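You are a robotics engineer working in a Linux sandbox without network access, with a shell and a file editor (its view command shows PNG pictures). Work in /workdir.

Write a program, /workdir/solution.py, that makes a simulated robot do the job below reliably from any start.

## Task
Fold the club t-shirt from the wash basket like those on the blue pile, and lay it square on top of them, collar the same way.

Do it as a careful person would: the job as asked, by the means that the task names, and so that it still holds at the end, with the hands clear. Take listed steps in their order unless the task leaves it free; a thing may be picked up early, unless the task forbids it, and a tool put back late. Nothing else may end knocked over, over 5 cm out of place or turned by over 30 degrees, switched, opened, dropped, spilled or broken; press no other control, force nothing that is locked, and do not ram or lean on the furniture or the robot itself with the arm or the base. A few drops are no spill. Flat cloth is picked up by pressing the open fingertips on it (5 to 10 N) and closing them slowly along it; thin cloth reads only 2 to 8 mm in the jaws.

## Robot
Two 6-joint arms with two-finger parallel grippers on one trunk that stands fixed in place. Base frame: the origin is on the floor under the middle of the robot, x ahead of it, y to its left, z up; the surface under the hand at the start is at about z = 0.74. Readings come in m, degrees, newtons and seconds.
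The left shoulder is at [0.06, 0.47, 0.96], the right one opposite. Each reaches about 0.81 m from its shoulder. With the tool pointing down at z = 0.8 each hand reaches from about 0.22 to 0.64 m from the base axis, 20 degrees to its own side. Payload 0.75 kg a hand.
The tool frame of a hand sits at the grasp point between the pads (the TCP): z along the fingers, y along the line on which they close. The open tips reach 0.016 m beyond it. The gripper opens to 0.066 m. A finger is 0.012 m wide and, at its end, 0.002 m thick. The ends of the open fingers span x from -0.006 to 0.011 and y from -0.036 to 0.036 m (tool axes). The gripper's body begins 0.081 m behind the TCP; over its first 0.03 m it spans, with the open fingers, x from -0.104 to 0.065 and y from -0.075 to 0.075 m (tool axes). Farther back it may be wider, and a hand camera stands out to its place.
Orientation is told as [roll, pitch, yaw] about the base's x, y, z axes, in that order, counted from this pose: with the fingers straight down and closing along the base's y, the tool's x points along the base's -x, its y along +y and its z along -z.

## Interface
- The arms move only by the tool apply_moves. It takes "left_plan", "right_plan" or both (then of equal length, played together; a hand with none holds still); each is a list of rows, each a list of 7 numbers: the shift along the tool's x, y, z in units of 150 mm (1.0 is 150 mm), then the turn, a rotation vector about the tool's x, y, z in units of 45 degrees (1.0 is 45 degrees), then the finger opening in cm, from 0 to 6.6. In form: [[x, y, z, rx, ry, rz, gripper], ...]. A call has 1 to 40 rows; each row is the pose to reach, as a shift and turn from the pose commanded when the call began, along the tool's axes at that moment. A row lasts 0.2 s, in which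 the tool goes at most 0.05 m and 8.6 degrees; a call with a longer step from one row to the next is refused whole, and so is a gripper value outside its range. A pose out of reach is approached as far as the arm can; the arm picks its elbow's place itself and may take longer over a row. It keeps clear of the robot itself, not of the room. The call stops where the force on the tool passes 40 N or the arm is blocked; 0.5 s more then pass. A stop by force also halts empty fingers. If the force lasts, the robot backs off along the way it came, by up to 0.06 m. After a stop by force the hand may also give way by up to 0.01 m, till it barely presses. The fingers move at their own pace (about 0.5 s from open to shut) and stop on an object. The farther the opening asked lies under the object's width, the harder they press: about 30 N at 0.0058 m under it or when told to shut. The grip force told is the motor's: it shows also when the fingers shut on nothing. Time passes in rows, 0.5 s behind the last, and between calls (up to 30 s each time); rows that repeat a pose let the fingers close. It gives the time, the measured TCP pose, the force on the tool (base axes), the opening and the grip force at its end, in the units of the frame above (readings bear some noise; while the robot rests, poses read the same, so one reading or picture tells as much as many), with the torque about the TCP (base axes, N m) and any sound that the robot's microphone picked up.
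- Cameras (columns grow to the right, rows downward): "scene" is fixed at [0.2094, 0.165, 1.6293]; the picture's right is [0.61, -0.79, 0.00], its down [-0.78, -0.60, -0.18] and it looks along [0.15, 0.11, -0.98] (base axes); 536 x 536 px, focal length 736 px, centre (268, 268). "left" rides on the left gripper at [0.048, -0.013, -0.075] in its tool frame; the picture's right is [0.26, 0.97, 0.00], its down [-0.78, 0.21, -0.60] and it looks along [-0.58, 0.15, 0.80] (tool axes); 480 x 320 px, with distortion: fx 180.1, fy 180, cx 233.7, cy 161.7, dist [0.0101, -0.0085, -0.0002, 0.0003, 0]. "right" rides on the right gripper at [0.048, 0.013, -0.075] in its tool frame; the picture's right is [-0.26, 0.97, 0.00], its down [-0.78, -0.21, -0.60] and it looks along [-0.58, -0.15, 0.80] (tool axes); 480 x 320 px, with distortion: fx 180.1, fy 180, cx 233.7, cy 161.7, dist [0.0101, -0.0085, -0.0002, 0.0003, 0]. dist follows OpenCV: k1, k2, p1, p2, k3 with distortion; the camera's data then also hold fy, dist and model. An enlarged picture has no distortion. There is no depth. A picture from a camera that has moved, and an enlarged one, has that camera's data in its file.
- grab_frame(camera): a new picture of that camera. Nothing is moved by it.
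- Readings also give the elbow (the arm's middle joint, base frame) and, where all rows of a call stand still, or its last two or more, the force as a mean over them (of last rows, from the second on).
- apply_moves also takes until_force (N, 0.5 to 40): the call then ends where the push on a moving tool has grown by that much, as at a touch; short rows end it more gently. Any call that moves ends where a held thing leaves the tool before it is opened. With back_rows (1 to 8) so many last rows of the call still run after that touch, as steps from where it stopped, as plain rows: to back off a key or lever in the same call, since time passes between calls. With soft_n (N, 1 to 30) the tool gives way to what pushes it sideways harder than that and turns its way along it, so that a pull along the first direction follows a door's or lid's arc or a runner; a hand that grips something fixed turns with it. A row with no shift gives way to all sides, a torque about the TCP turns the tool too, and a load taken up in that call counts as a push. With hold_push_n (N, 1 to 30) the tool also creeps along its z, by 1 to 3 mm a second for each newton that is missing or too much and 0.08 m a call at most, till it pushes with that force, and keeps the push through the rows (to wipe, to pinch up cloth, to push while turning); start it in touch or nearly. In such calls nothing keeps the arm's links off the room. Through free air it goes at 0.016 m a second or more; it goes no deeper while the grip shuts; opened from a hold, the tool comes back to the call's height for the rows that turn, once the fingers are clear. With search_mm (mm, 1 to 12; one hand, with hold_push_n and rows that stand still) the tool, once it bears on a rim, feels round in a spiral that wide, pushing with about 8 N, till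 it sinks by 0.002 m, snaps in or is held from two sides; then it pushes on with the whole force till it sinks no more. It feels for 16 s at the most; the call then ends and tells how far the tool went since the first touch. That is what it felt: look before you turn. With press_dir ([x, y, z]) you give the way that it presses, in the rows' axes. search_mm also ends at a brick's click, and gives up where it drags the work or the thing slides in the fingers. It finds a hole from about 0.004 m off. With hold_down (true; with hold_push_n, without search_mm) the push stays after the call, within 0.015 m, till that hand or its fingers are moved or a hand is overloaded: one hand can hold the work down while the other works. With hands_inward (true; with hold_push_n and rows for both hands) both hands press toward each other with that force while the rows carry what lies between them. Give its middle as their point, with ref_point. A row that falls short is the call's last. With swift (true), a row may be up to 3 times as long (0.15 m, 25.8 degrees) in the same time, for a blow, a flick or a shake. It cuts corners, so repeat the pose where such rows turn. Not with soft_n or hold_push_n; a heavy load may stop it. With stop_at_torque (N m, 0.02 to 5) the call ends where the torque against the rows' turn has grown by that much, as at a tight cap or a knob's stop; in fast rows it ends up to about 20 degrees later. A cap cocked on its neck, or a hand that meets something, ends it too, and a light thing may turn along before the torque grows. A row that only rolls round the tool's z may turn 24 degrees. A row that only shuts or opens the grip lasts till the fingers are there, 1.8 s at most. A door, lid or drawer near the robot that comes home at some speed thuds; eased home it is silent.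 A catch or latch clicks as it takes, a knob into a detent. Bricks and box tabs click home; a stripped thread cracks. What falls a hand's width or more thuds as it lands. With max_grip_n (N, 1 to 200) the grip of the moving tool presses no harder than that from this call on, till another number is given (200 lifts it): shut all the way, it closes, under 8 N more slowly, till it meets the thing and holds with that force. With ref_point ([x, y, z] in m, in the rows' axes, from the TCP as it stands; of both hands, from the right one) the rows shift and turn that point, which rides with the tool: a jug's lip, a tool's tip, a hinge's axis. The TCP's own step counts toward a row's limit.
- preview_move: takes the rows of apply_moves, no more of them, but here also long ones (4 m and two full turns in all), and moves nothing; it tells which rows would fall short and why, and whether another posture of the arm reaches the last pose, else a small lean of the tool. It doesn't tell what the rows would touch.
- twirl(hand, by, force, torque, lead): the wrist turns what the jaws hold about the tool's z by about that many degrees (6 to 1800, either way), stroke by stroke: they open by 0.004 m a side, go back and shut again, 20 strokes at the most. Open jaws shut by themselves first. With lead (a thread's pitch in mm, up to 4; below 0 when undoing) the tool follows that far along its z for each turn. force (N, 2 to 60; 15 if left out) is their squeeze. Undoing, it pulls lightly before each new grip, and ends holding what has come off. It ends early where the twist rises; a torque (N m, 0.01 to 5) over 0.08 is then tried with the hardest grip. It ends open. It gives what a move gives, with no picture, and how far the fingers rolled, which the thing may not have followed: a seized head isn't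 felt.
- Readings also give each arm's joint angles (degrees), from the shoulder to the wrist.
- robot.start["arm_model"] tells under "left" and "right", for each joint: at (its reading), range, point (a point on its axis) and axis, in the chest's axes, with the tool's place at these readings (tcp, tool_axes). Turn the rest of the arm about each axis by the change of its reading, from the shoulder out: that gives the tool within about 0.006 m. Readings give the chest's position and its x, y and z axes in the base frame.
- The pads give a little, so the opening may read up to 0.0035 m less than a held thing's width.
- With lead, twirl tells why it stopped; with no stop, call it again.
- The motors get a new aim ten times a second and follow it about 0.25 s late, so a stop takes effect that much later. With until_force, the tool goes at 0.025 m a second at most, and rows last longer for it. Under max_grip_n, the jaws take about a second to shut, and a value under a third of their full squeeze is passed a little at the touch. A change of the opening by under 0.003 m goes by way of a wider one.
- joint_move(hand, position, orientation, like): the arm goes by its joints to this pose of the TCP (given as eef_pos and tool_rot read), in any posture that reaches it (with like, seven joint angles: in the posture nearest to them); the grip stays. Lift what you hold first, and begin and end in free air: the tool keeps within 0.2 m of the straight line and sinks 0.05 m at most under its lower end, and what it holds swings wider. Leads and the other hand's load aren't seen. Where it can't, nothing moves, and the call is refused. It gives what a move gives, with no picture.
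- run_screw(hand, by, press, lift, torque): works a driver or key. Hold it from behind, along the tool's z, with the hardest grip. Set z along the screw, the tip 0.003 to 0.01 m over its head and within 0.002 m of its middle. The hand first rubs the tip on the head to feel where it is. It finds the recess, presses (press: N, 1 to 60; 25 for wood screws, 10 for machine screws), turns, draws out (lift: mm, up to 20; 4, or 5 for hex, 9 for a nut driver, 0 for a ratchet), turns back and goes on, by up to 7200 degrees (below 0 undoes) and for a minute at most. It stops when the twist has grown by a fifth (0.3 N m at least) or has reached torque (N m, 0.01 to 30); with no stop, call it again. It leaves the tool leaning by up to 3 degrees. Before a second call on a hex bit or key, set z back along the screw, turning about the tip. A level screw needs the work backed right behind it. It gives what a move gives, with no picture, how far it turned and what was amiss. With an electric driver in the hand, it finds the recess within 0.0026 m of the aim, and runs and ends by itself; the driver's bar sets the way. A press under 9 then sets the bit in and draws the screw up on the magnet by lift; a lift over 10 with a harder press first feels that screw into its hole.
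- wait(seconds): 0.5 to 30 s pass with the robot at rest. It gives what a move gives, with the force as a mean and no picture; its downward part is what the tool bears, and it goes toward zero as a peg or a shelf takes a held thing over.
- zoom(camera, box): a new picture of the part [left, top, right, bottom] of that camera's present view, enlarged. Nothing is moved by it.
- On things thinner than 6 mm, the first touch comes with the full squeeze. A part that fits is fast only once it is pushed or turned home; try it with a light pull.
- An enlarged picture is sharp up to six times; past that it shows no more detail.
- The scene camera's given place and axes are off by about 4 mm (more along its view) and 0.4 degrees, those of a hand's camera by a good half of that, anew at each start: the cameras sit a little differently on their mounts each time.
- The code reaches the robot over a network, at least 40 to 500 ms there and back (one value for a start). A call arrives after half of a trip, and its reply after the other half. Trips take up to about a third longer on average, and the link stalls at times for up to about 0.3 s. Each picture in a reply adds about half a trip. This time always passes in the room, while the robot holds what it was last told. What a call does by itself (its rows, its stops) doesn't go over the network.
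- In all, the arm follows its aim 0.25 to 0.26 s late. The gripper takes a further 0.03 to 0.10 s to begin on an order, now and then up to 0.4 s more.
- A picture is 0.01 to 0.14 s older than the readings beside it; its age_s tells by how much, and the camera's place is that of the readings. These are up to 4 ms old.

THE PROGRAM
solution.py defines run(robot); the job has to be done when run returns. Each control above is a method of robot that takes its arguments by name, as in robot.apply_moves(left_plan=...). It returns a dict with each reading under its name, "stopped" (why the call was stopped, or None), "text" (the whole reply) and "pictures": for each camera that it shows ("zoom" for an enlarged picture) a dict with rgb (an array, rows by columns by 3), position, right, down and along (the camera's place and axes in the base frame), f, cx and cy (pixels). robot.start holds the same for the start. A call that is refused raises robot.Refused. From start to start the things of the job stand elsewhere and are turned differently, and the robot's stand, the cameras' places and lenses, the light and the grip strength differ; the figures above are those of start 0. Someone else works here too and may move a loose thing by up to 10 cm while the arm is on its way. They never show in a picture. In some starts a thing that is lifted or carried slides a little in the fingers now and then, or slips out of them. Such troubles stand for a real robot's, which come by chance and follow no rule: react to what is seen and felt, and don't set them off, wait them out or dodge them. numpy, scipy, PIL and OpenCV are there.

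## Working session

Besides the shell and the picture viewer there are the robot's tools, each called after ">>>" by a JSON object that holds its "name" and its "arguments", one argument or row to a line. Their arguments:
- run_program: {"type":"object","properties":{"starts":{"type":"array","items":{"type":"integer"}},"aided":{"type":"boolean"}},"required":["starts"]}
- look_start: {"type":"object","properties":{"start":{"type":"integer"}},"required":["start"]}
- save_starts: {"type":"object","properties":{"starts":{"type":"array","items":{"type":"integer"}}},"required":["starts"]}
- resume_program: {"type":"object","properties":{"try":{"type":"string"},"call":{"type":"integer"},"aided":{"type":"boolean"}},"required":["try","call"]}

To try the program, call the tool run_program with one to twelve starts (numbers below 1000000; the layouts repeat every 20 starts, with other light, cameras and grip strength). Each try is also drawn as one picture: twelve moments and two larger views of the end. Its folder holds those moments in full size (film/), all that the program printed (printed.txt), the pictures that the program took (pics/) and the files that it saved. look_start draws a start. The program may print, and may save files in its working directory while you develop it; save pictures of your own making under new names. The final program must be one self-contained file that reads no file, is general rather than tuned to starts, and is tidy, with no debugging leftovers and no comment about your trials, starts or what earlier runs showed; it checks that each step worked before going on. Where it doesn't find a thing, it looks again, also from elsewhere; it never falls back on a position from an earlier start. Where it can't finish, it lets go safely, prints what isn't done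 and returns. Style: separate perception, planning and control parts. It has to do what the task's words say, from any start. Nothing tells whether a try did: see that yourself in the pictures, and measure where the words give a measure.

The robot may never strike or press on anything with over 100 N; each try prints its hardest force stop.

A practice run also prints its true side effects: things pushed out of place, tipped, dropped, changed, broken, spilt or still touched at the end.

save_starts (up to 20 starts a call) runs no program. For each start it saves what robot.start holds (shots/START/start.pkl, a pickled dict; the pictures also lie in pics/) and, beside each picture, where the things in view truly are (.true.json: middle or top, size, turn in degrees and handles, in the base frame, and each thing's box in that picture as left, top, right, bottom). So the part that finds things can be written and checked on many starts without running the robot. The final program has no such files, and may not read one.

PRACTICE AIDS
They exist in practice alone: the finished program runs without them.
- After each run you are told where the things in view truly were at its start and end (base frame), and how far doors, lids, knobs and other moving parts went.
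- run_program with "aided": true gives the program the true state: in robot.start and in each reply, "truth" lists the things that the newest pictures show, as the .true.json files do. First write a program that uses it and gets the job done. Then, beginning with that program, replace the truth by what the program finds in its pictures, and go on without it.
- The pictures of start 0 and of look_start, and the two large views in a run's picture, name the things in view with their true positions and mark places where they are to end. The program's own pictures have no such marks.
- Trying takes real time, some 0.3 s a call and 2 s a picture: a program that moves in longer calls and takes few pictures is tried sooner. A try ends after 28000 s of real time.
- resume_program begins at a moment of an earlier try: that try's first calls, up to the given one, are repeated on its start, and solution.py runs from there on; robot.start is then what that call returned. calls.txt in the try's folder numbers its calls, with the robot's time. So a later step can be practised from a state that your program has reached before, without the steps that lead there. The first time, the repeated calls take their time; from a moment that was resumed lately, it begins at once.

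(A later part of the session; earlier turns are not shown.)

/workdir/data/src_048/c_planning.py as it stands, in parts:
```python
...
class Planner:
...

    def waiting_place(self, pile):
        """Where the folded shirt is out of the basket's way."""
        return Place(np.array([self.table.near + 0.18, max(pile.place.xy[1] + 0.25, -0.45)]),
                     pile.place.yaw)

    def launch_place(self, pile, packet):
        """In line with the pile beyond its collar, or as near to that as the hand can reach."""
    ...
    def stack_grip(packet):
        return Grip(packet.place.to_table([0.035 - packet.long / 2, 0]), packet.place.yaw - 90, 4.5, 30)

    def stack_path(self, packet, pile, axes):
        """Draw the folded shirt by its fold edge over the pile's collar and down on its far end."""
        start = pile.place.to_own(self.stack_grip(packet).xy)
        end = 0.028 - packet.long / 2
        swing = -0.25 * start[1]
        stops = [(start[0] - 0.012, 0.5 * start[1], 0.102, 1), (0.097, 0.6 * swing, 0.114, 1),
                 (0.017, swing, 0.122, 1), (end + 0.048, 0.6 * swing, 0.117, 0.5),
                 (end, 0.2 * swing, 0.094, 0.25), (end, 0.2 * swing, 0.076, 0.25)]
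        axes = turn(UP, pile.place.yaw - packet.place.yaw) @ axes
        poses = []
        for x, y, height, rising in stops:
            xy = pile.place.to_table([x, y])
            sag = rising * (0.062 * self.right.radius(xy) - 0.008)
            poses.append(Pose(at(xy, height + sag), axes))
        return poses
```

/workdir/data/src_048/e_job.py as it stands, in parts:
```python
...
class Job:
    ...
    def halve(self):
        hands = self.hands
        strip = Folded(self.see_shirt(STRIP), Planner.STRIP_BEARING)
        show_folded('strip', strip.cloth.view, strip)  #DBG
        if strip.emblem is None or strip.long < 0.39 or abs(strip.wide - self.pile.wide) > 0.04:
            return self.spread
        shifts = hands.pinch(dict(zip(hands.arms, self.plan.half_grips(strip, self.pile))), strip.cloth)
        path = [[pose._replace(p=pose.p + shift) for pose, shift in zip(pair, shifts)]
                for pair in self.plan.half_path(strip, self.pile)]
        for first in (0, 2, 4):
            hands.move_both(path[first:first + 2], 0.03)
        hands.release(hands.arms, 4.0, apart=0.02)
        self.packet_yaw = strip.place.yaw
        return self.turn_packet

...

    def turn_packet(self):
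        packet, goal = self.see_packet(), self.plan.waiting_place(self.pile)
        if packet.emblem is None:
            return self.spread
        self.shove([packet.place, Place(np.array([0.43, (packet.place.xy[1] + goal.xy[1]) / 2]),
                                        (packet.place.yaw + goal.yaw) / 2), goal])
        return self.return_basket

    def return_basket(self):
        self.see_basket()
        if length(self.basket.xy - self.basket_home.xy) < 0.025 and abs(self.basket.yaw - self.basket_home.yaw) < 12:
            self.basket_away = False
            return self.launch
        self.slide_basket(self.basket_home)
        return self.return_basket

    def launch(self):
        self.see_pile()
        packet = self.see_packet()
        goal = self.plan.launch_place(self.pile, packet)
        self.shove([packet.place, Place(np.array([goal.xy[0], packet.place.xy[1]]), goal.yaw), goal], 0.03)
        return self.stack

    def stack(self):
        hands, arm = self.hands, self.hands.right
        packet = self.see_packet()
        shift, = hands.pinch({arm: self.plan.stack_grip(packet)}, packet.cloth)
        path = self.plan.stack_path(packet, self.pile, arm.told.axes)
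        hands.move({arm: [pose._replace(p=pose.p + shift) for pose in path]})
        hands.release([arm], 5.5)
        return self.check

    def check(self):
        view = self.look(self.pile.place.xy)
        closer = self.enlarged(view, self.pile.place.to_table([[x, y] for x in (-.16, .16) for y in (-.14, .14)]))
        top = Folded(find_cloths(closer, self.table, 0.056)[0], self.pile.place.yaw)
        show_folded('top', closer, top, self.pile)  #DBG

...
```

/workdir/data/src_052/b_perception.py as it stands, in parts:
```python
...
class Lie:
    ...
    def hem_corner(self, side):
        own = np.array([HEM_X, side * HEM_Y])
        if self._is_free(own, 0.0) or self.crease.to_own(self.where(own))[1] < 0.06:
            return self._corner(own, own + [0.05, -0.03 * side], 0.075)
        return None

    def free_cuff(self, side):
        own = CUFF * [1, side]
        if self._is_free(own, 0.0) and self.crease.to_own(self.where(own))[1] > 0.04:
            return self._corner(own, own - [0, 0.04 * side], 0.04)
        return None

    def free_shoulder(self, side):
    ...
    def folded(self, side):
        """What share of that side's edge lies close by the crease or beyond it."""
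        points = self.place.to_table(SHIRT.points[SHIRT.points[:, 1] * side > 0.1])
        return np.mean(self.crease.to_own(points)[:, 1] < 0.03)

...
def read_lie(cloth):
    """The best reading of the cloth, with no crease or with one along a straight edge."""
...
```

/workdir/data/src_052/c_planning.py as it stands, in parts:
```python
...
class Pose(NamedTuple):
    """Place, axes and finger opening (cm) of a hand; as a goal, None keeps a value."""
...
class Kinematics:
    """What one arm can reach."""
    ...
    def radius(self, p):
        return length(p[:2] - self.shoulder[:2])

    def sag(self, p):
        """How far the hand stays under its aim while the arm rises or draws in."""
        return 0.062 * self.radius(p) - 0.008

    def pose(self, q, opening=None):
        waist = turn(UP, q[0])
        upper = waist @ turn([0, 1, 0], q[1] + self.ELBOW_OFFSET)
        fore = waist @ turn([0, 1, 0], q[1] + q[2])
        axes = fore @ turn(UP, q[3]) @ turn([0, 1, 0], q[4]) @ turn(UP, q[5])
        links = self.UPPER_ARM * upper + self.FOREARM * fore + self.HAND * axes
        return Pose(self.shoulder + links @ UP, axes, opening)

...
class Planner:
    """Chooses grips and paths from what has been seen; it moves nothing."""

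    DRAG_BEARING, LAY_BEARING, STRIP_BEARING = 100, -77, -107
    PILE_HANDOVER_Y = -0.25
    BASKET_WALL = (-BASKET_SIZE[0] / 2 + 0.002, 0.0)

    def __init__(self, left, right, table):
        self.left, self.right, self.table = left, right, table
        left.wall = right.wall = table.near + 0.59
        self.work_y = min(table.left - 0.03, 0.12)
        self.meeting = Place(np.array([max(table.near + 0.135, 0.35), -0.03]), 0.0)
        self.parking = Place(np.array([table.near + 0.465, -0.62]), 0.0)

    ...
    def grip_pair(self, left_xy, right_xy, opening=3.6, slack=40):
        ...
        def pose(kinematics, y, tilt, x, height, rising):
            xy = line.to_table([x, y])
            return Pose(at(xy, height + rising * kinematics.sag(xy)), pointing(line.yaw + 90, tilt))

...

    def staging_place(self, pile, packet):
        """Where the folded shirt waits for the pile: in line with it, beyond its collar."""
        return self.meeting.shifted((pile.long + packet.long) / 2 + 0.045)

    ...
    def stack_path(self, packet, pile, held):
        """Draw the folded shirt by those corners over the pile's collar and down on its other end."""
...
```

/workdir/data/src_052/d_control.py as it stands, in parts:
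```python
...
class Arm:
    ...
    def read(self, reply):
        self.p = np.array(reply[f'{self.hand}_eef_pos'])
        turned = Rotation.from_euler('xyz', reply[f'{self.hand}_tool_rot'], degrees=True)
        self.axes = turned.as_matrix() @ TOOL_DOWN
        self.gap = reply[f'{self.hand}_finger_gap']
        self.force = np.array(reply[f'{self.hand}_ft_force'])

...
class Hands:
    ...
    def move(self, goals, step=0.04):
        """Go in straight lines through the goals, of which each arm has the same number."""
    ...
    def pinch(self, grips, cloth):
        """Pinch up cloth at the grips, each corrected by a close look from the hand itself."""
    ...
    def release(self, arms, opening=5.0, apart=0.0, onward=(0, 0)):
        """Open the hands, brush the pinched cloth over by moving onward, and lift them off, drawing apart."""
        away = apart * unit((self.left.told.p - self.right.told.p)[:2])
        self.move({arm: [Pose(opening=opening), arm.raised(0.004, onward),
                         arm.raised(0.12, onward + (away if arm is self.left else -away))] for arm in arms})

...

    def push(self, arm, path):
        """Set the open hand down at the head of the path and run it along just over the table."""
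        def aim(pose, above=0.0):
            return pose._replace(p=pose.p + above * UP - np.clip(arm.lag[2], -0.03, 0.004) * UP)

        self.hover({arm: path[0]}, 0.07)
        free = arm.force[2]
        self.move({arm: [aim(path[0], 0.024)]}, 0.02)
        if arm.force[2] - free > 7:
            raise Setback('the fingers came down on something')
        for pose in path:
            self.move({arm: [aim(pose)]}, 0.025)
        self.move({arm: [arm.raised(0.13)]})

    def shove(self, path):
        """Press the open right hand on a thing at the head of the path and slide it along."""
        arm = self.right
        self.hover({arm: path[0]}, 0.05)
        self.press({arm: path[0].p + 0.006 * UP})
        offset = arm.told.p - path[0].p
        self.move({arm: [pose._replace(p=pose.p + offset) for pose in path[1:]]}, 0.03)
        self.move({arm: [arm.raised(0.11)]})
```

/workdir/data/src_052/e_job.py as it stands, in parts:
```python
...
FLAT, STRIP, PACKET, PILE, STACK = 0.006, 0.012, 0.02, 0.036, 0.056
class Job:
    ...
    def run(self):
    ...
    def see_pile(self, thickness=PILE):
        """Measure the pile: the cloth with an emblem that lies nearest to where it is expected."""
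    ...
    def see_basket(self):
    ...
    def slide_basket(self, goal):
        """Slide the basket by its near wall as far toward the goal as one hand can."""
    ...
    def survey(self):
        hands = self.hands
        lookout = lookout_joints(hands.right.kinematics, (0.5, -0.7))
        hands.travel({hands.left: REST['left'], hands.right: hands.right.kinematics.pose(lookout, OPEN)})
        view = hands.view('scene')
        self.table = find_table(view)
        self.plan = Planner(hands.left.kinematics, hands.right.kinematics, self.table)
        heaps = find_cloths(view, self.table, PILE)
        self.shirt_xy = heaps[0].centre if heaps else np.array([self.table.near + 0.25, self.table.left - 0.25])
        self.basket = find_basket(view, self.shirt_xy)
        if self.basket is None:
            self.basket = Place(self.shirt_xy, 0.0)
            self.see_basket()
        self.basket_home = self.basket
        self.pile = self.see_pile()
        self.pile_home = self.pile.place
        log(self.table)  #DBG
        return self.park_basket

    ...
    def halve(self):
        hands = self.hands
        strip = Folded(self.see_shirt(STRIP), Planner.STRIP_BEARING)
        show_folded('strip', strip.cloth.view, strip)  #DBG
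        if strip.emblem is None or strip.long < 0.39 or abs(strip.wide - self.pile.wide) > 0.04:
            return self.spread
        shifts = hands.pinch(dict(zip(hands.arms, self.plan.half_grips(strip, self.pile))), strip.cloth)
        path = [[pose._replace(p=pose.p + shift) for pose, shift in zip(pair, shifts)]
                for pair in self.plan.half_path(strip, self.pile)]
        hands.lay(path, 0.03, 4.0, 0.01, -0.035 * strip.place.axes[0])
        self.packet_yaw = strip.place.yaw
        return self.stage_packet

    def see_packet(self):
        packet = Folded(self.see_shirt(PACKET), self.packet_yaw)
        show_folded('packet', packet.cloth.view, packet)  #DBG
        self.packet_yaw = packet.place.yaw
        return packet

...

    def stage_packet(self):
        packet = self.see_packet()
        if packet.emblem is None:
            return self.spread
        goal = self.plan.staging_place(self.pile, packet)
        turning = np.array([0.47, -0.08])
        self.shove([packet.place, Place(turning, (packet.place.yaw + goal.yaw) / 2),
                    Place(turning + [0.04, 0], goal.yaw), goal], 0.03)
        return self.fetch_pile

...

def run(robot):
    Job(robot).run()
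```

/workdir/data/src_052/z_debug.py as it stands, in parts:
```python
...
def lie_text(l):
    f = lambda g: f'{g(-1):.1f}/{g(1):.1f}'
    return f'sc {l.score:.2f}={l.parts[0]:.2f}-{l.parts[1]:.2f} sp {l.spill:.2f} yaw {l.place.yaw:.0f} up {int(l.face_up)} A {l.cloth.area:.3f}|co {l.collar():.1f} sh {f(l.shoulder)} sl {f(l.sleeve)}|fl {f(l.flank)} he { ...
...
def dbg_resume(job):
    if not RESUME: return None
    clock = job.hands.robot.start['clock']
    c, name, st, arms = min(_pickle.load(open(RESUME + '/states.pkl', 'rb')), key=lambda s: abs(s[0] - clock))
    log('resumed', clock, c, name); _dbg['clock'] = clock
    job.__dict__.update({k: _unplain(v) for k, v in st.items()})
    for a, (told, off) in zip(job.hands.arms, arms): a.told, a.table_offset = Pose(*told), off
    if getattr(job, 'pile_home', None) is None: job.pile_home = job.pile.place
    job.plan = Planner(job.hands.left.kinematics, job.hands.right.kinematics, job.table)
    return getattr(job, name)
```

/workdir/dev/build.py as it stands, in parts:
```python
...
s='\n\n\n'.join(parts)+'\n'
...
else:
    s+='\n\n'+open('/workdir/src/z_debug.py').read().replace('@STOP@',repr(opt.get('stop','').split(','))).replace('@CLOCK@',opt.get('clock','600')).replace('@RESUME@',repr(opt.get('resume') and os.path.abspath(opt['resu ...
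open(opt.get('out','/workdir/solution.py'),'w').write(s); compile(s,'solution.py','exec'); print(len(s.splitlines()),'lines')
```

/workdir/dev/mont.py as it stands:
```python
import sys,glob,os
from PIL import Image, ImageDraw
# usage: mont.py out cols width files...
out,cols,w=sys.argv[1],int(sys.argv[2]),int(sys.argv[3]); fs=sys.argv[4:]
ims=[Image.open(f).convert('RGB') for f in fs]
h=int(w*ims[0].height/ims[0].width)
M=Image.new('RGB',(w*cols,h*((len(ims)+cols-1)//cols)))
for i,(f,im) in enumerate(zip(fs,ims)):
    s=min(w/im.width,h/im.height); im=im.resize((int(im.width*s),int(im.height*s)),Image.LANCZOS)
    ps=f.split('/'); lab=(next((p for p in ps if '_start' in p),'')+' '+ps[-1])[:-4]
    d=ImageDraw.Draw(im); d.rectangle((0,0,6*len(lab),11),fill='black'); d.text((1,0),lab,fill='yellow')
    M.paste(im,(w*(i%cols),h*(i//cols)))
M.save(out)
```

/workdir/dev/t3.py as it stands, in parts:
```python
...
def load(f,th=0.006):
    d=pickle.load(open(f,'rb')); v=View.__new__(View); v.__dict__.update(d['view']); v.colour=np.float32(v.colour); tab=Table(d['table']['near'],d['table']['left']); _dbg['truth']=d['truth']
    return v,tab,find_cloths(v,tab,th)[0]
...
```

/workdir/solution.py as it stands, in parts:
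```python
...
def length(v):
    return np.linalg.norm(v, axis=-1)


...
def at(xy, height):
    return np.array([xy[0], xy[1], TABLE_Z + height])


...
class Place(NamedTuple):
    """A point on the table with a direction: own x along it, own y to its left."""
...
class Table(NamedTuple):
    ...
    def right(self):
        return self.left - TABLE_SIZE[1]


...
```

View /workdir/runs/050_start164/film.png

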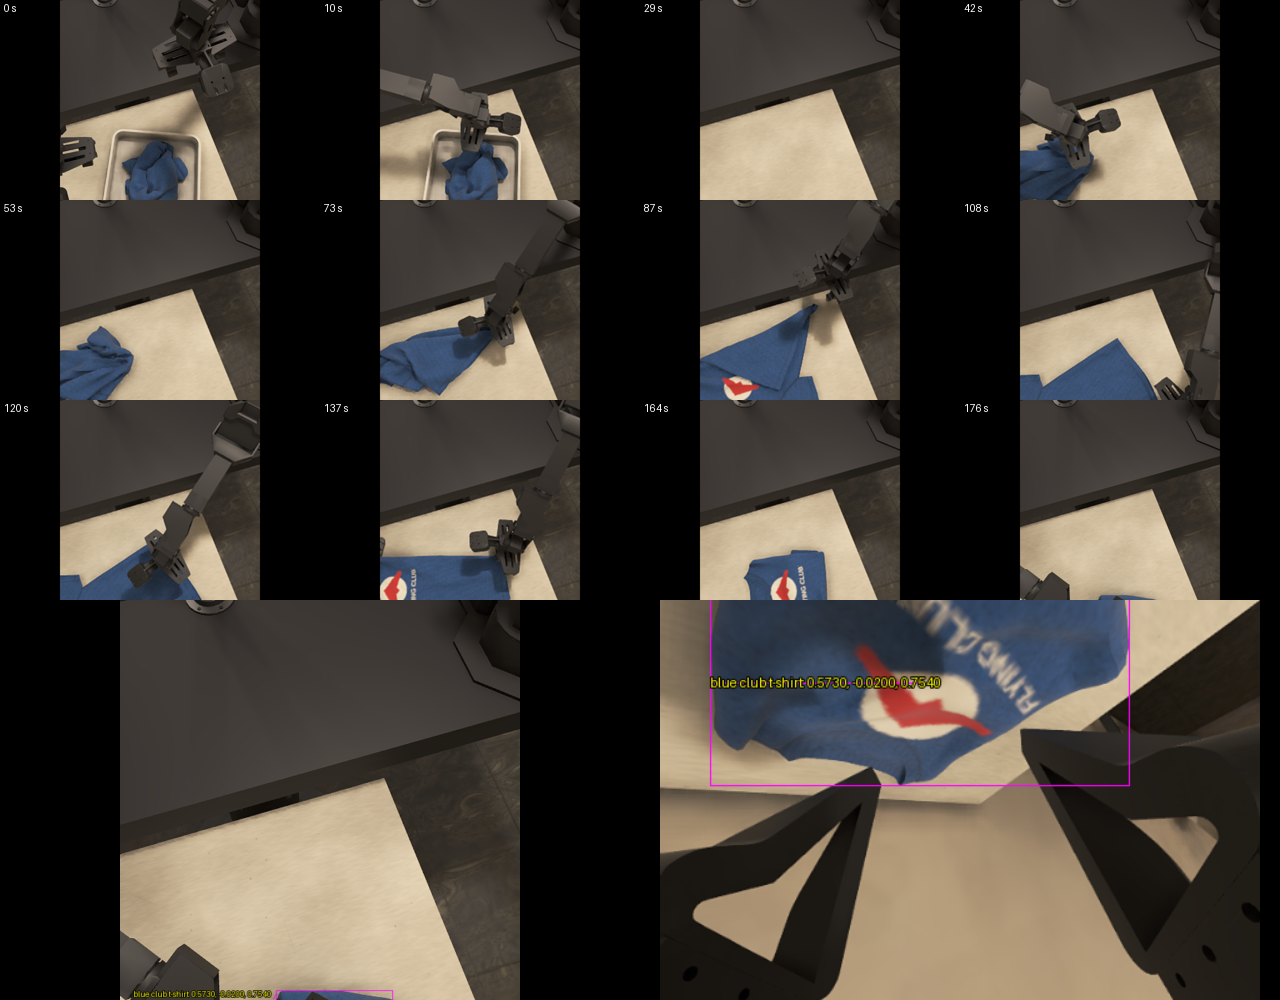

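View /workdir/runs/050_start164/d004_packet.png

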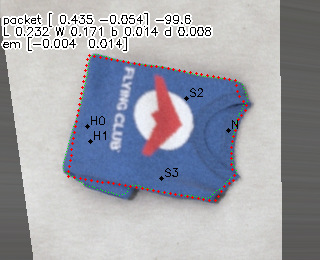

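```bash
cd /workdir && cat dev/sub.py dev/build.py dev/lg.sh && cat > /tmp/e1.py <<'EOF'
import re
def cut(s,a,b):
    i=s.index(a); j=s.index(b,i) if b else len(s); return s[i:j]
p=open('src/c_planning.py').read(); o=open('data/src_048/c_planning.py').read()
p=p.replace(cut(p,'    def staging_place',None), cut(o,'    def waiting_place',None))
p=p.replace("    PILE_HANDOVER_Y = -0.25\n","").replace("        self.meeting = Place(np.array([max(table.near + 0.135, 0.35), -0.03]), 0.0)\n","")
p=p.replace("""            sag = rising * (0.062 * self.right.radius(xy) - 0.008)
            poses.append(Pose(at(xy, height + sag), axes))""","""            poses.append(Pose(at(xy, height + rising * self.right.sag(xy)), axes))""")
open('src/c_planning.py','w').write(p)
j=open('src/e_job.py').read()
j=j.replace(cut(j,'    def stage_packet','def run(robot)'),'''    def turn_packet(self):
        packet, goal = self.see_packet(), self.plan.waiting_place(self.pile)
        if packet.emblem is None:
            return self.spread
        self.shove([packet.place, Place(np.array([0.43, (packet.place.xy[1] + goal.xy[1]) / 2]),
                                        (packet.place.yaw + goal.yaw) / 2), goal], 0.03)
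        return self.return_basket

    def return_basket(self):
        self.see_basket()
        if length(self.basket.xy - self.basket_home.xy) < 0.025 and abs(self.basket.yaw - self.basket_home.yaw) < 12:
            self.basket_away = False
            return self.launch
        self.slide_basket(self.basket_home)
        return self.return_basket

    def launch(self):
        self.pile = self.see_pile()
        packet = self.see_packet()
        goal = self.plan.launch_place(self.pile, packet)
        self.shove([packet.place, Place(np.array([goal.xy[0], packet.place.xy[1]]), goal.yaw), goal], 0.03)
        return self.stack

    def stack(self):
        hands, arm = self.hands, self.hands.right
        packet = self.see_packet()
        shift, = hands.pinch({arm: self.plan.stack_grip(packet)}, packet.cloth)
        path = self.plan.stack_path(packet, self.pile, arm.told.axes)
        hands.move({arm: [pose._replace(p=pose.p + shift) for pose in path]})
        hands.release([arm], 5.5)
        return self.check

    def check(self):
        self.see_pile(STACK)


''').replace('return self.stage_packet','return self.turn_packet').replace("        self.pile_home = self.pile.place\n","")
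open('src/e_job.py','w').write(j)
c=open('src/d_control.py').read()
c=c.replace(cut(c,'    def push(self','    def shove(self'),'')
open('src/d_control.py','w').write(c)
d=open('src/z_debug.py').read()
d=d.replace("    if getattr(job, 'pile_home', None) is None: job.pile_home = job.pile.place\n","").replace("return getattr(job, name)","return getattr(job, {'stage_packet': 'turn_packet'}.get(name, name))")
open('src/z_debug.py','w').write(d)
EOF
python3 /tmp/e1.py && python3 dev/build.py resume=runs/050_start164 && python3 -c "import ast;ast.parse(open('solution.py').read())"
```

```text
import glob
def sub(old,new,n=1):
    hits=[(f,open(f).read()) for f in glob.glob('/workdir/src/*.py')]; hits=[(f,s) for f,s in hits if old in s]
    assert sum(s.count(old) for f,s in hits)==n,(old[:70],[(f,s.count(old)) for f,s in hits])
    for f,s in hits: open(f,'w').write(s.replace(old,new))
def between(a,b,new):
    hits=[(f,open(f).read()) for f in glob.glob('/workdir/src/*.py')]; hits=[(f,s) for f,s in hits if a in s]
    assert len(hits)==1 and hits[0][1].count(a)==1,(a,len(hits))
    f,s=hits[0]; i=s.index(a); j=s.index(b,i+1) if b else len(s); open(f,'w').write(s[:i]+new+s[j:])
"""build.py final | build.py [stop=a,b] [clock=N] [resume=runs/xxx]"""
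import sys,glob,os
opt=dict(a.split('=') for a in sys.argv[1:] if '=' in a); final='final' in sys.argv
parts=[open(f).read().rstrip('\n') for f in sorted(glob.glob('/workdir/src/[a-y]_*.py'))]
s='\n\n\n'.join(parts)+'\n'
if final: s=''.join(l for l in s.splitlines(True) if not l.rstrip().endswith('#DBG'))
else:
    s+='\n\n'+open('/workdir/src/z_debug.py').read().replace('@STOP@',repr(opt.get('stop','').split(','))).replace('@CLOCK@',opt.get('clock','600')).replace('@RESUME@',repr(opt.get('resume') and os.path.abspath(opt['resume'])))
open(opt.get('out','/workdir/solution.py'),'w').write(s); compile(s,'solution.py','exec'); print(len(s.splitlines()),'lines')
#!/bin/bash
# lg.sh run [from-pattern]
f=$(ls /workdir/runs/$1*/log.txt | head -1)
sed -n "/${2:-.}/,\$p" $f | sed 's/ q\[.*//' | grep -v "1.459\]\|1.07\]\|1.466\]\|^register" | cut -c1-260
1609 lines
```

>>> {"name": "resume_program", "arguments": {
  "try": "050_start164",
  "call": 93,
  "aided": true
}}

```text
start 164: the program ran to its end; ended at 234 s after 46 calls; force stops 0; side effects: none; picture: runs/053_start164/film.png
truly, at the start (base frame, m): blue club t-shirt middle [0.426, -0.019, 0.776], its own corners (two of the hem, then the upper outer ends) [[0.389, -0.041, 0.746], [0.421, 0.009, 0.745], [0.43, 0.072, 0.745], [0.443, -0.078, 0.745]], the middle of its top edge [0.462, 0.033, 0.769], 19% lying open; wash basket middle [0.417, -0.015, 0.77], turned -112.0 degrees
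truly, at the end (base frame, m): blue club t-shirt middle [0.35, -0.78, 0.797], its own corners (two of the hem, then the upper outer ends) [[0.346, -0.79, 0.787], [0.414, -0.808, 0.783], [0.414, -0.73, 0.787], [0.409, -0.841, 0.784]], the middle of its top edge [0.474, -0.765, 0.783], 26% lying open
```

```bash
cd /workdir && dev/lg.sh 053 && ls runs/053_start164 && python3 dev/mont.py /tmp/m.png 3 480 runs/053_start164/d*_packet.png runs/053_start164/d*_pile.png runs/053_start164/d*_close.png runs/053_start164/d*_top.png
```

```text
resumed 161.3 161.3 stage_packet
STEP turn_packet at 161.3
FOLDED |packet [ 0.435 -0.054] -99.7|L 0.232 W 0.171 b 0.015 d 0.007|em [-0.003  0.015] TRUE [[0.438, 0.046, 0.742], [0.417, 0.042, 0.741], [0.478, -0.093, 0.745], [0.365, -0.058, 0.741]] neck [0.433, -0.152, 0.742] top 0.783
  167.4 r [ 0.44  -0.025  0.876] e[-2 -3 -6] F[0 0 0] tilt 0 gap 66.0
  168.4 r [ 0.44  -0.025  0.806] e[-1 -1 -3] F[0 0 1] tilt 0 gap 66.0
  169.4 r [ 0.441 -0.024  0.781] e[-3 -3 -8] F[-3 -4  2] tilt 0 gap 66.0
  170.6 r [ 0.443 -0.021  0.761] e[-1  0  2] F[-3 -3  8] tilt 0 gap 65.7
  174.2 r [ 0.34  -0.447  0.761] e[9 7 4] F[ 3  4 14] tilt 0 gap 65.9
  175.4 r [ 0.34  -0.447  0.871] e[-5  3 -9] F[-1  0 -1] tilt 0 gap 66.0
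STEP return_basket at 175.4
basket 0.57 Place(xy=array([ 0.662, -0.634]), yaw=-4)
  183.1 r [ 0.55  -0.626  0.912] e[ 6  4 -2] F[1 0 1] tilt 0 gap 50.0
  184.1 r [ 0.55  -0.626  0.842] e[ 3  4 -2] F[ 0 -1  1] tilt 0 gap 50.0
  186.3 r [ 0.547 -0.631  0.784] e[ 1  6 -5] F[-1  0  3] tilt 0 gap 2.6
  191.8 r [0.313 0.016 0.784] e[ 2 -5 -6] F[-1 -2  1] tilt 0 gap 2.7
  193.6 r [0.313 0.016 0.904] e[  1  -5 -24] F[ 0  0 -1] tilt 0 gap 34.7
STEP return_basket at 193.6
basket 0.6 Place(xy=array([ 0.415, -0.036]), yaw=-28)
STEP launch at 196.1
FOLDED |pile [ 0.385 -0.771] 1.1|L 0.224 W 0.178 b 0.004 d 0.011|em [0. 0.] 
FOLDED |packet [ 0.369 -0.432] -0.2|L 0.233 W 0.174 b 0.012 d 0.016|em [0.003 0.015] TRUE [[0.272, -0.452, 0.741], [0.277, -0.47, 0.741], [0.409, -0.393, 0.745], [0.391, -0.509, 0.741]] neck [0.473, -0.428, 0.742] top 0.785
  203.5 r [ 0.339 -0.432  0.876] e[6 3 3] F[1 0 1] tilt 0 gap 65.7
  204.6 r [ 0.339 -0.432  0.806] e[3 2 3] F[1 0 1] tilt 0 gap 65.7
  205.8 r [ 0.336 -0.433  0.775] e[3 2 2] F[0 0 2] tilt 0 gap 65.7
  206.8 r [ 0.336 -0.434  0.755] e[6 3 9] F[-6  0 31] tilt 0 gap 65.6
  207.7 r [ 0.336 -0.434  0.765] e[5 3 1] F[ 1  0 10] tilt 0 gap 65.5
  212.5 r [ 0.598 -0.769  0.765] e[ 9 13  3] F[-3  3  9] tilt 10 gap 65.5
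  213.8 r [ 0.598 -0.769  0.875] e[ -1   8 -29] F[-1  1 -2] tilt 10 gap 65.7
STEP stack at 213.8
FOLDED |packet [ 0.636 -0.746] 6.1|L 0.233 W 0.173 b 0.013 d 0.021|em [0.007 0.017] TRUE [[0.54, -0.784, 0.741], [0.545, -0.802, 0.741], [0.673, -0.714, 0.745], [0.665, -0.831, 0.741]] neck [0.74, -0.745, 0.742] top 0.783
  219.7 r [ 0.555 -0.754  0.881] e[ 3  6 -7] F[-3  2  0] tilt 0 gap 44.7
  220.7 r [ 0.555 -0.754  0.811] e[ 3  5 -3] F[1 0 1] tilt 0 gap 44.7
shift right [-0.016 -0.012] 0.02
  222.1 r [ 0.536 -0.772  0.775] e[ 3  4 -4] F[ 1 -1  1] tilt 0 gap 44.7
  223.2 r [ 0.536 -0.77   0.755] e[6 1 9] F[-2  1 12] tilt 0 gap 44.4
  224.0 r [ 0.536 -0.77   0.757] e[6 1 7] F[-2  1 13] tilt 0 gap 44.4
  226.3 r [ 0.536 -0.77   0.757] e[ 8 -1 10] F[ 3 -2 11] tilt 0 gap 8.3
  229.6 r [ 0.28  -0.785  0.82 ] e[6 3 0] F[0 0 2] tilt 0 gap 7.8
  231.4 r [ 0.28  -0.785  0.94 ] e[  3   6 -14] F[ 0  1 -1] tilt 0 gap 55.1
STEP check at 231.4
FOLDED |top [ 0.38  -0.767] 1.2|L 0.221 W 0.170 b 0.011 d 0.010|em [0.002 0.011] TRUE [[0.346, -0.79, 0.787], [0.414, -0.808, 0.783], [0.414, -0.73, 0.787], [0.409, -0.841, 0.784]] neck [0.474, -0.765, 0.783] top 0.822
END 233.6
calls.txt
d001_packet.pkl
d001_packet.png
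d002_basket.png
d003_basket.png
d004_pile.pkl
d004_pile.png
d005_packet.pkl
d005_packet.png
d006_packet.pkl
d006_packet.png
d007_close.png
d008_top.pkl
d008_top.png
film
film.png
log.txt
pics
printed.txt
solution.py
states.pkl
```

View /tmp/m.png

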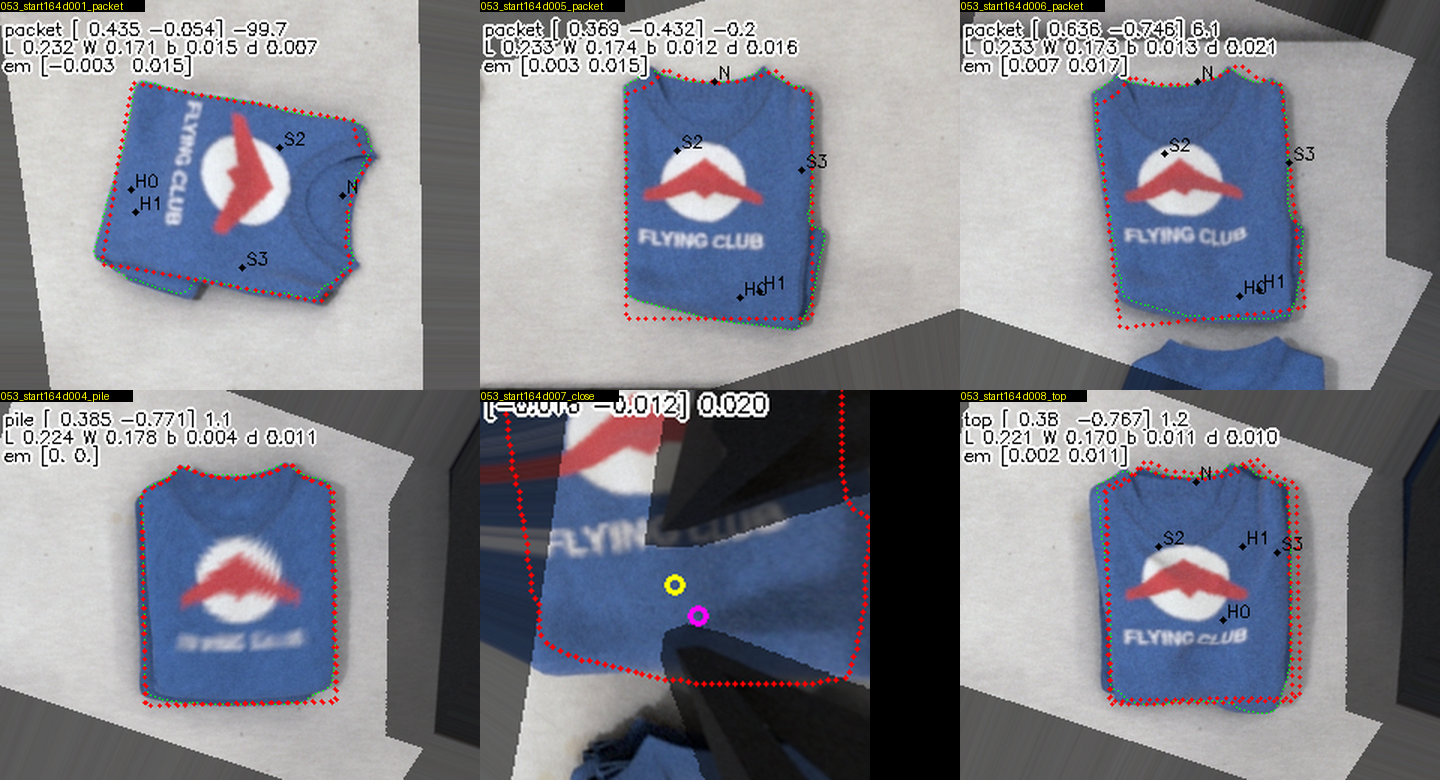

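View /workdir/runs/053_start164/film.png

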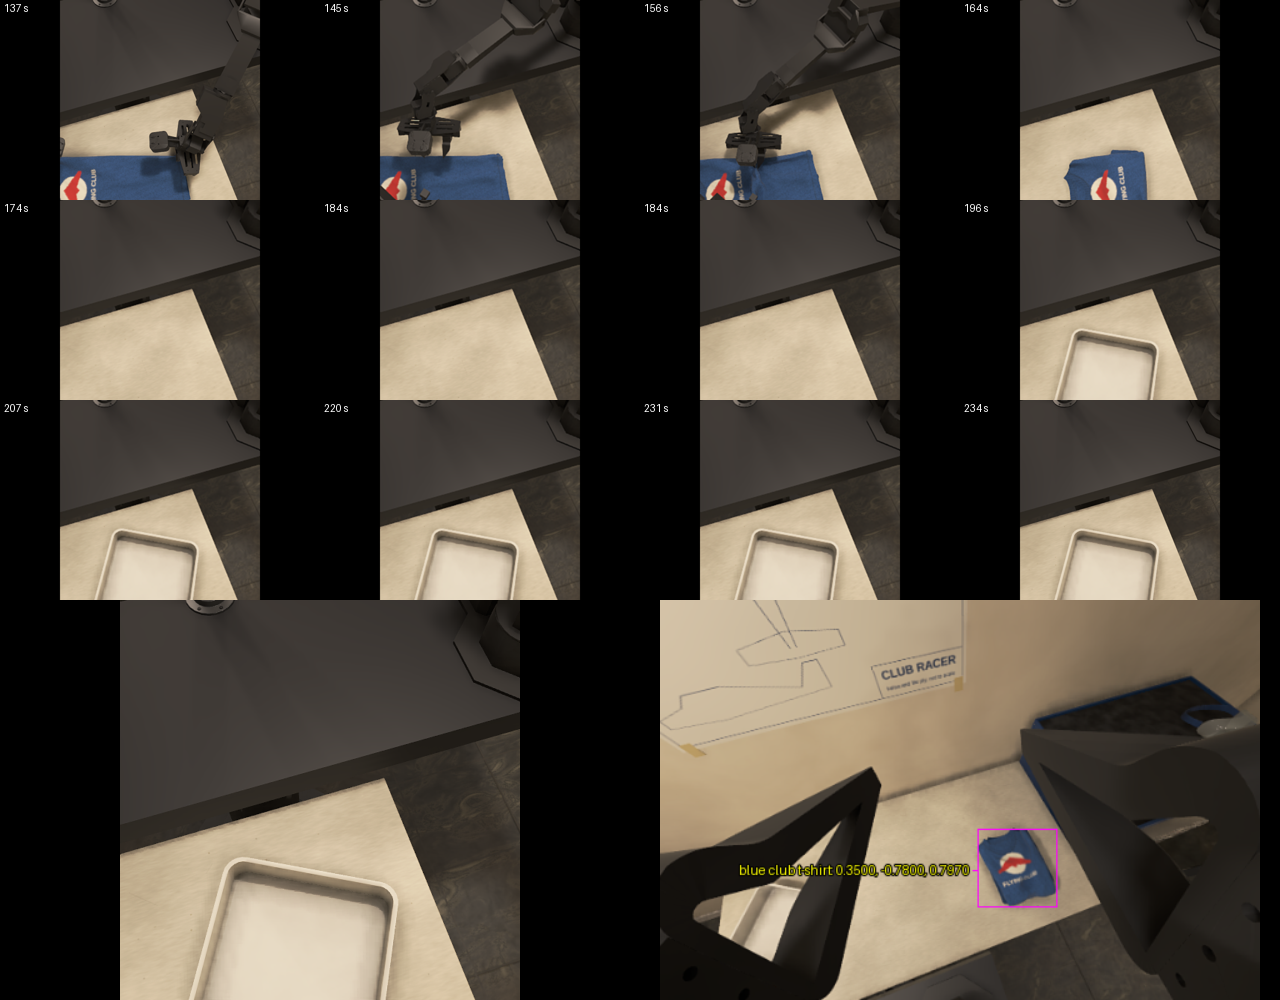

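```bash
cd /workdir && ls runs/053_start164/pics | tail -8; cat runs/053_start164/printed.txt | tail; python3 dev/mont.py /tmp/m.png 2 720 $(ls runs/053_start164/pics/*.png | tail -2); python3 - <<'EOF'
import pickle
d=pickle.load(open('/workdir/runs/053_start164/d008_top.pkl','rb')); print(d['truth'])
EOF
```

```text
158_zoom.json
158_zoom.png
162_right.json
162_right.png
171_right.json
171_right.png
172_zoom.json
172_zoom.png
{'name': 'blue club t-shirt', 'centre': [0.35, -0.78, 0.797], 'corners': [[0.26, -0.859, 0.789], [0.467, -0.857, 0.792], [0.464, -0.682, 0.782], [0.266, -0.7, 0.802]], 'top_z': 0.822, 'own_corners': [[0.346, -0.79, 0.787], [0.414, -0.808, 0.783], [0.414, -0.73, 0.787], [0.409, -0.841, 0.784]], 'lies_open': 0.26, 'neck': [0.474, -0.765, 0.783]}
```

View /tmp/m.png

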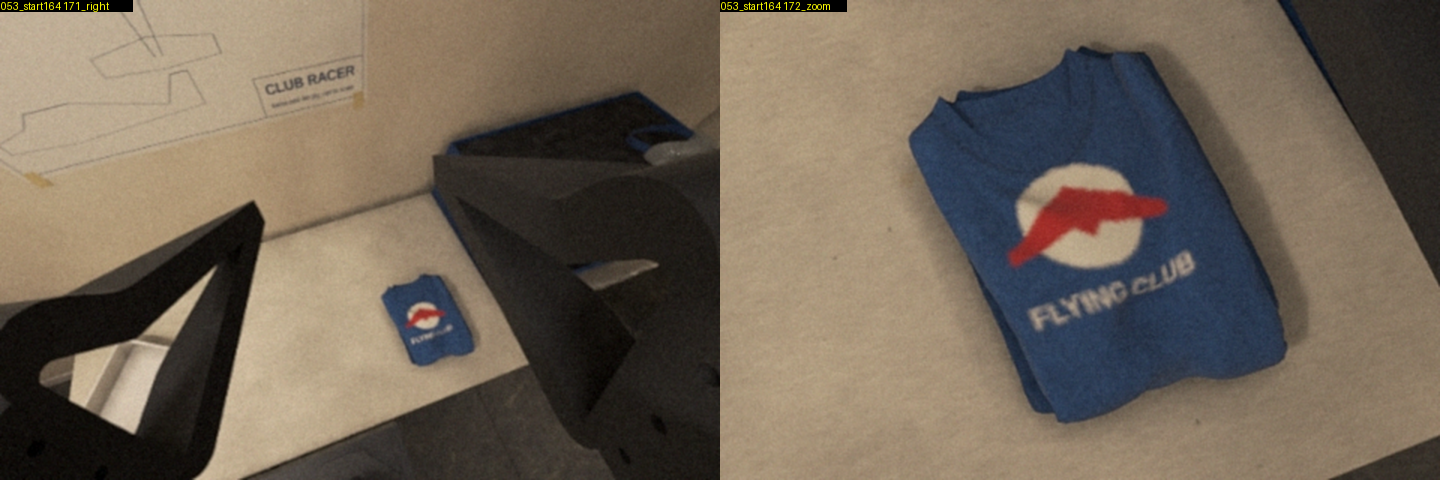

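```bash
cd /workdir && cat dev/t3.py && ls runs/049*/d*_lie.png | wc -l && python3 dev/mont.py /tmp/m.png 5 340 runs/049_start162/d*_lie.png runs/049_start168/d*_lie.png
```

```text
"""t3.py out cols files... : read_lie + plan on stored views"""
import sys,glob,time,pickle
from multiprocessing import Pool
for f in ('a_geometry','b_perception','c_planning'): exec(open(f'/workdir/src/{f}.py').read())
exec(open('/workdir/src/z_debug.py').read().replace('@STOP@','[]').replace('@CLOCK@','0').replace('@RESUME@','None'))
cv2.setNumThreads(1)
def log(*a): pass
def load(f,th=0.006):
    d=pickle.load(open(f,'rb')); v=View.__new__(View); v.__dict__.update(d['view']); v.colour=np.float32(v.colour); tab=Table(d['table']['near'],d['table']['left']); _dbg['truth']=d['truth']
    return v,tab,find_cloths(v,tab,th)[0]
def one(f):
    v,tab,c=load(f); t0=time.time(); l=read_lie(c); t=time.time()-t0
    plan=Planner(Kinematics('left'),Kinematics('right'),tab); act=''; marks=[]
    if True:
        mv=plan.spreading_moves(l,False)[0]; act=mv.name+str(mv.way); marks=[g.xy for g in mv.grips]
    P=Patch(c.centre.round(2)-[0.24,0.32],c.centre.round(2)+[0.2399,0.3199],0.0025)
    im=draw(v,P,None,[l.outline.points[::2]],marks,f"{f.split('/')[-1][:-8]} {l.score:.2f}={l.parts[0]:.2f}-{l.parts[1]:.2f} A{c.area:.3f}|{act} up{int(l.face_up)}"); label_truth(im,P)
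    return im
if __name__=='__main__':
    n=int(sys.argv[2]); ims=Pool(2).map(one,sys.argv[3:])
    while len(ims)%n: ims.append(ims[0]*0)
    cv2.imwrite(sys.argv[1],np.vstack([np.hstack(ims[i:i+n]) for i in range(0,len(ims),n)])[...,::-1])
43
```

View /tmp/m.png

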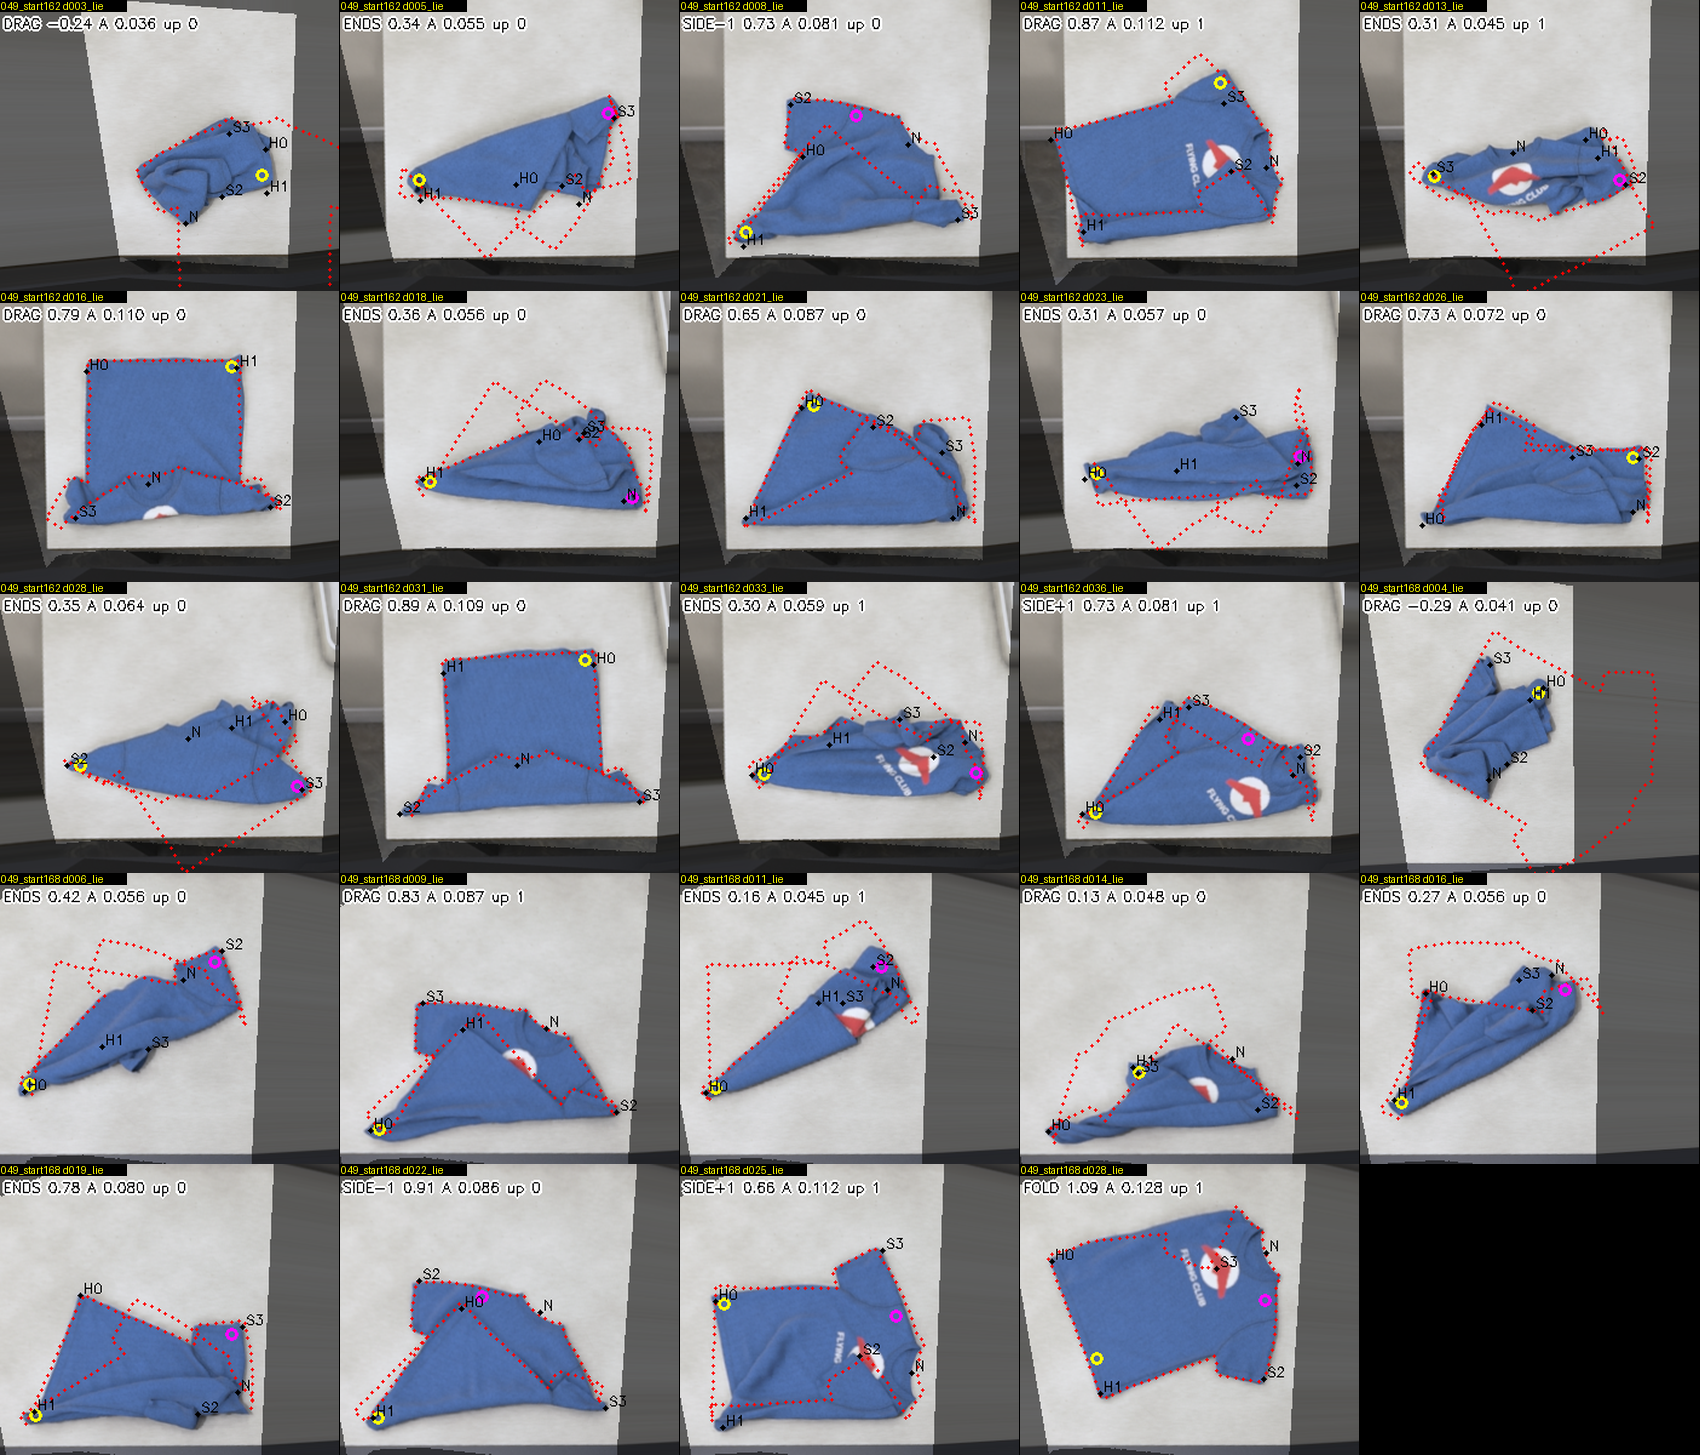

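```bash
cd /workdir && cat > dev/t4.py <<'EOF'
import sys
sys.argv,args=sys.argv[:1],sys.argv[1:]
__name__='x'; exec(open('/workdir/dev/t3.py').read())
for f in args:
    v,tab,c=load(f); l=read_lie(c); plan=Planner(Kinematics('left'),Kinematics('right'),tab)
    print(f,np.round(tab,3),lie_text(l),'fold',round(l.folded(-1),2),round(l.folded(1),2))
    for s in (1,-1):
        h,sh,cu=l.hem_corner(s),l.free_shoulder(s),l.free_cuff(-s)
        print('  ',s,'hem',h,None if h is None else round(plan.left.radius(h),3),'sh',sh,None if sh is None else round(plan.right.radius(sh),3),'cuff',cu,bool(plan.grip_pair(h,sh)),bool(plan.grip_pair(h,cu)))
EOF
python3 -W ignore dev/t4.py runs/049_start162/d0{11,16,21,26,31}_lie.pkl runs/049_start168/d0{09,14,19}_lie.pkl; python3 dev/mont.py /tmp/m.png 5 340 runs/049_start1{63,64,66,70}/d*_lie.png
```

```text
runs/049_start162/d011_lie.pkl [0.24  0.091] sc 0.87=0.81-0.07 sp 0.00 yaw -77 up 1 A 0.112|co 0.9 sh 0.8/1.0 sl 0.0/0.2|fl 0.0/0.9 he 0.8/0.9 fold 0.99 0.0
   1 hem [0.473 0.086] 0.564 sh [ 0.544 -0.273] 0.522 cuff None False False
   -1 hem None None sh None None cuff None False False
runs/049_start162/d016_lie.pkl [0.24  0.091] sc 0.79=0.81-0.03 sp 0.00 yaw -180 up 0 A 0.110|co 0.0 sh 0.0/0.0 sl 0.4/0.7|fl 0.9/0.8 he 1.0/0.9 fold 0.29 0.35
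   1 hem [ 0.613 -0.301] 0.949 sh None None cuff None False False
   -1 hem [ 0.603 -0.024] 0.734 sh None None cuff None False False
runs/049_start162/d021_lie.pkl [0.24  0.091] sc 0.65=0.72-0.10 sp 0.00 yaw -115 up 0 A 0.087|co 0.3 sh 0.0/0.3 sl 0.2/0.2|fl 0.0/0.9 he 0.9/0.9 fold 0.96 0.0
   1 hem [ 0.532 -0.097] 0.738 sh [ 0.367 -0.39 ] 0.317 cuff None False False
   -1 hem [0.303 0.025] 0.507 sh None None cuff None False False
runs/049_start162/d026_lie.pkl [0.24  0.091] sc 0.73=0.78-0.02 sp 0.00 yaw 87 up 0 A 0.072|co 0.4 sh 0.9/0.9 sl 0.7/0.7|fl 0.8/0.8 he 0.5/0.8 fold 0.0 1.0
   1 hem [ 0.425 -0.386] 0.931 sh None None cuff [ 0.507 -0.096] False False
   -1 hem [ 0.425 -0.386] 0.931 sh None None cuff [ 0.507 -0.096] False False
runs/049_start162/d031_lie.pkl [0.24  0.091] sc 0.89=0.89-0.00 sp 0.00 yaw -177 up 0 A 0.109|co 0.0 sh 0.0/0.0 sl 0.6/0.7|fl 1.0/0.9 he 0.9/0.8 fold 0.35 0.35
   1 hem [ 0.608 -0.327] 0.967 sh None None cuff None False False
   -1 hem [ 0.584 -0.058] 0.744 sh None None cuff None False False
runs/049_start168/d009_lie.pkl [0.19 0.35] sc 0.83=0.86-0.04 sp 0.01 yaw -32 up 1 A 0.087|co 0.9 sh 0.9/1.0 sl 0.5/1.0|fl 0.0/0.3 he 0.1/0.2 fold 0.82 0.26
   1 hem [0.24  0.098] 0.413 sh None None cuff None False False
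   -1 hem None None sh [ 0.351 -0.32 ] 0.327 cuff [0.476 0.002] False False
runs/049_start168/d014_lie.pkl [0.19 0.35] sc 0.13=0.57-0.42 sp 0.00 yaw 48 up 0 A 0.048|co 0.0 sh 0.0/0.0 sl 0.0/0.5|fl 0.6/0.3 he 0.5/0.6 fold 0.18 0.83
   1 hem None None sh [0.266 0.039] 0.549 cuff None False False
   -1 hem [ 0.284 -0.329] 0.83 sh [ 0.382 -0.146] 0.457 cuff None False False
runs/049_start168/d019_lie.pkl [0.19 0.35] sc 0.78=0.82-0.07 sp 0.00 yaw -60 up 0 A 0.080|co 0.1 sh 0.3/0.1 sl 0.8/0.0|fl 1.0/0.2 he 0.9/0.7 fold 1.0 0.13
   1 hem [0.251 0.104] 0.413 sh None None cuff [ 0.419 -0.299] False True
   -1 hem [0.475 0.001] 0.626 sh None None cuff None False False
```

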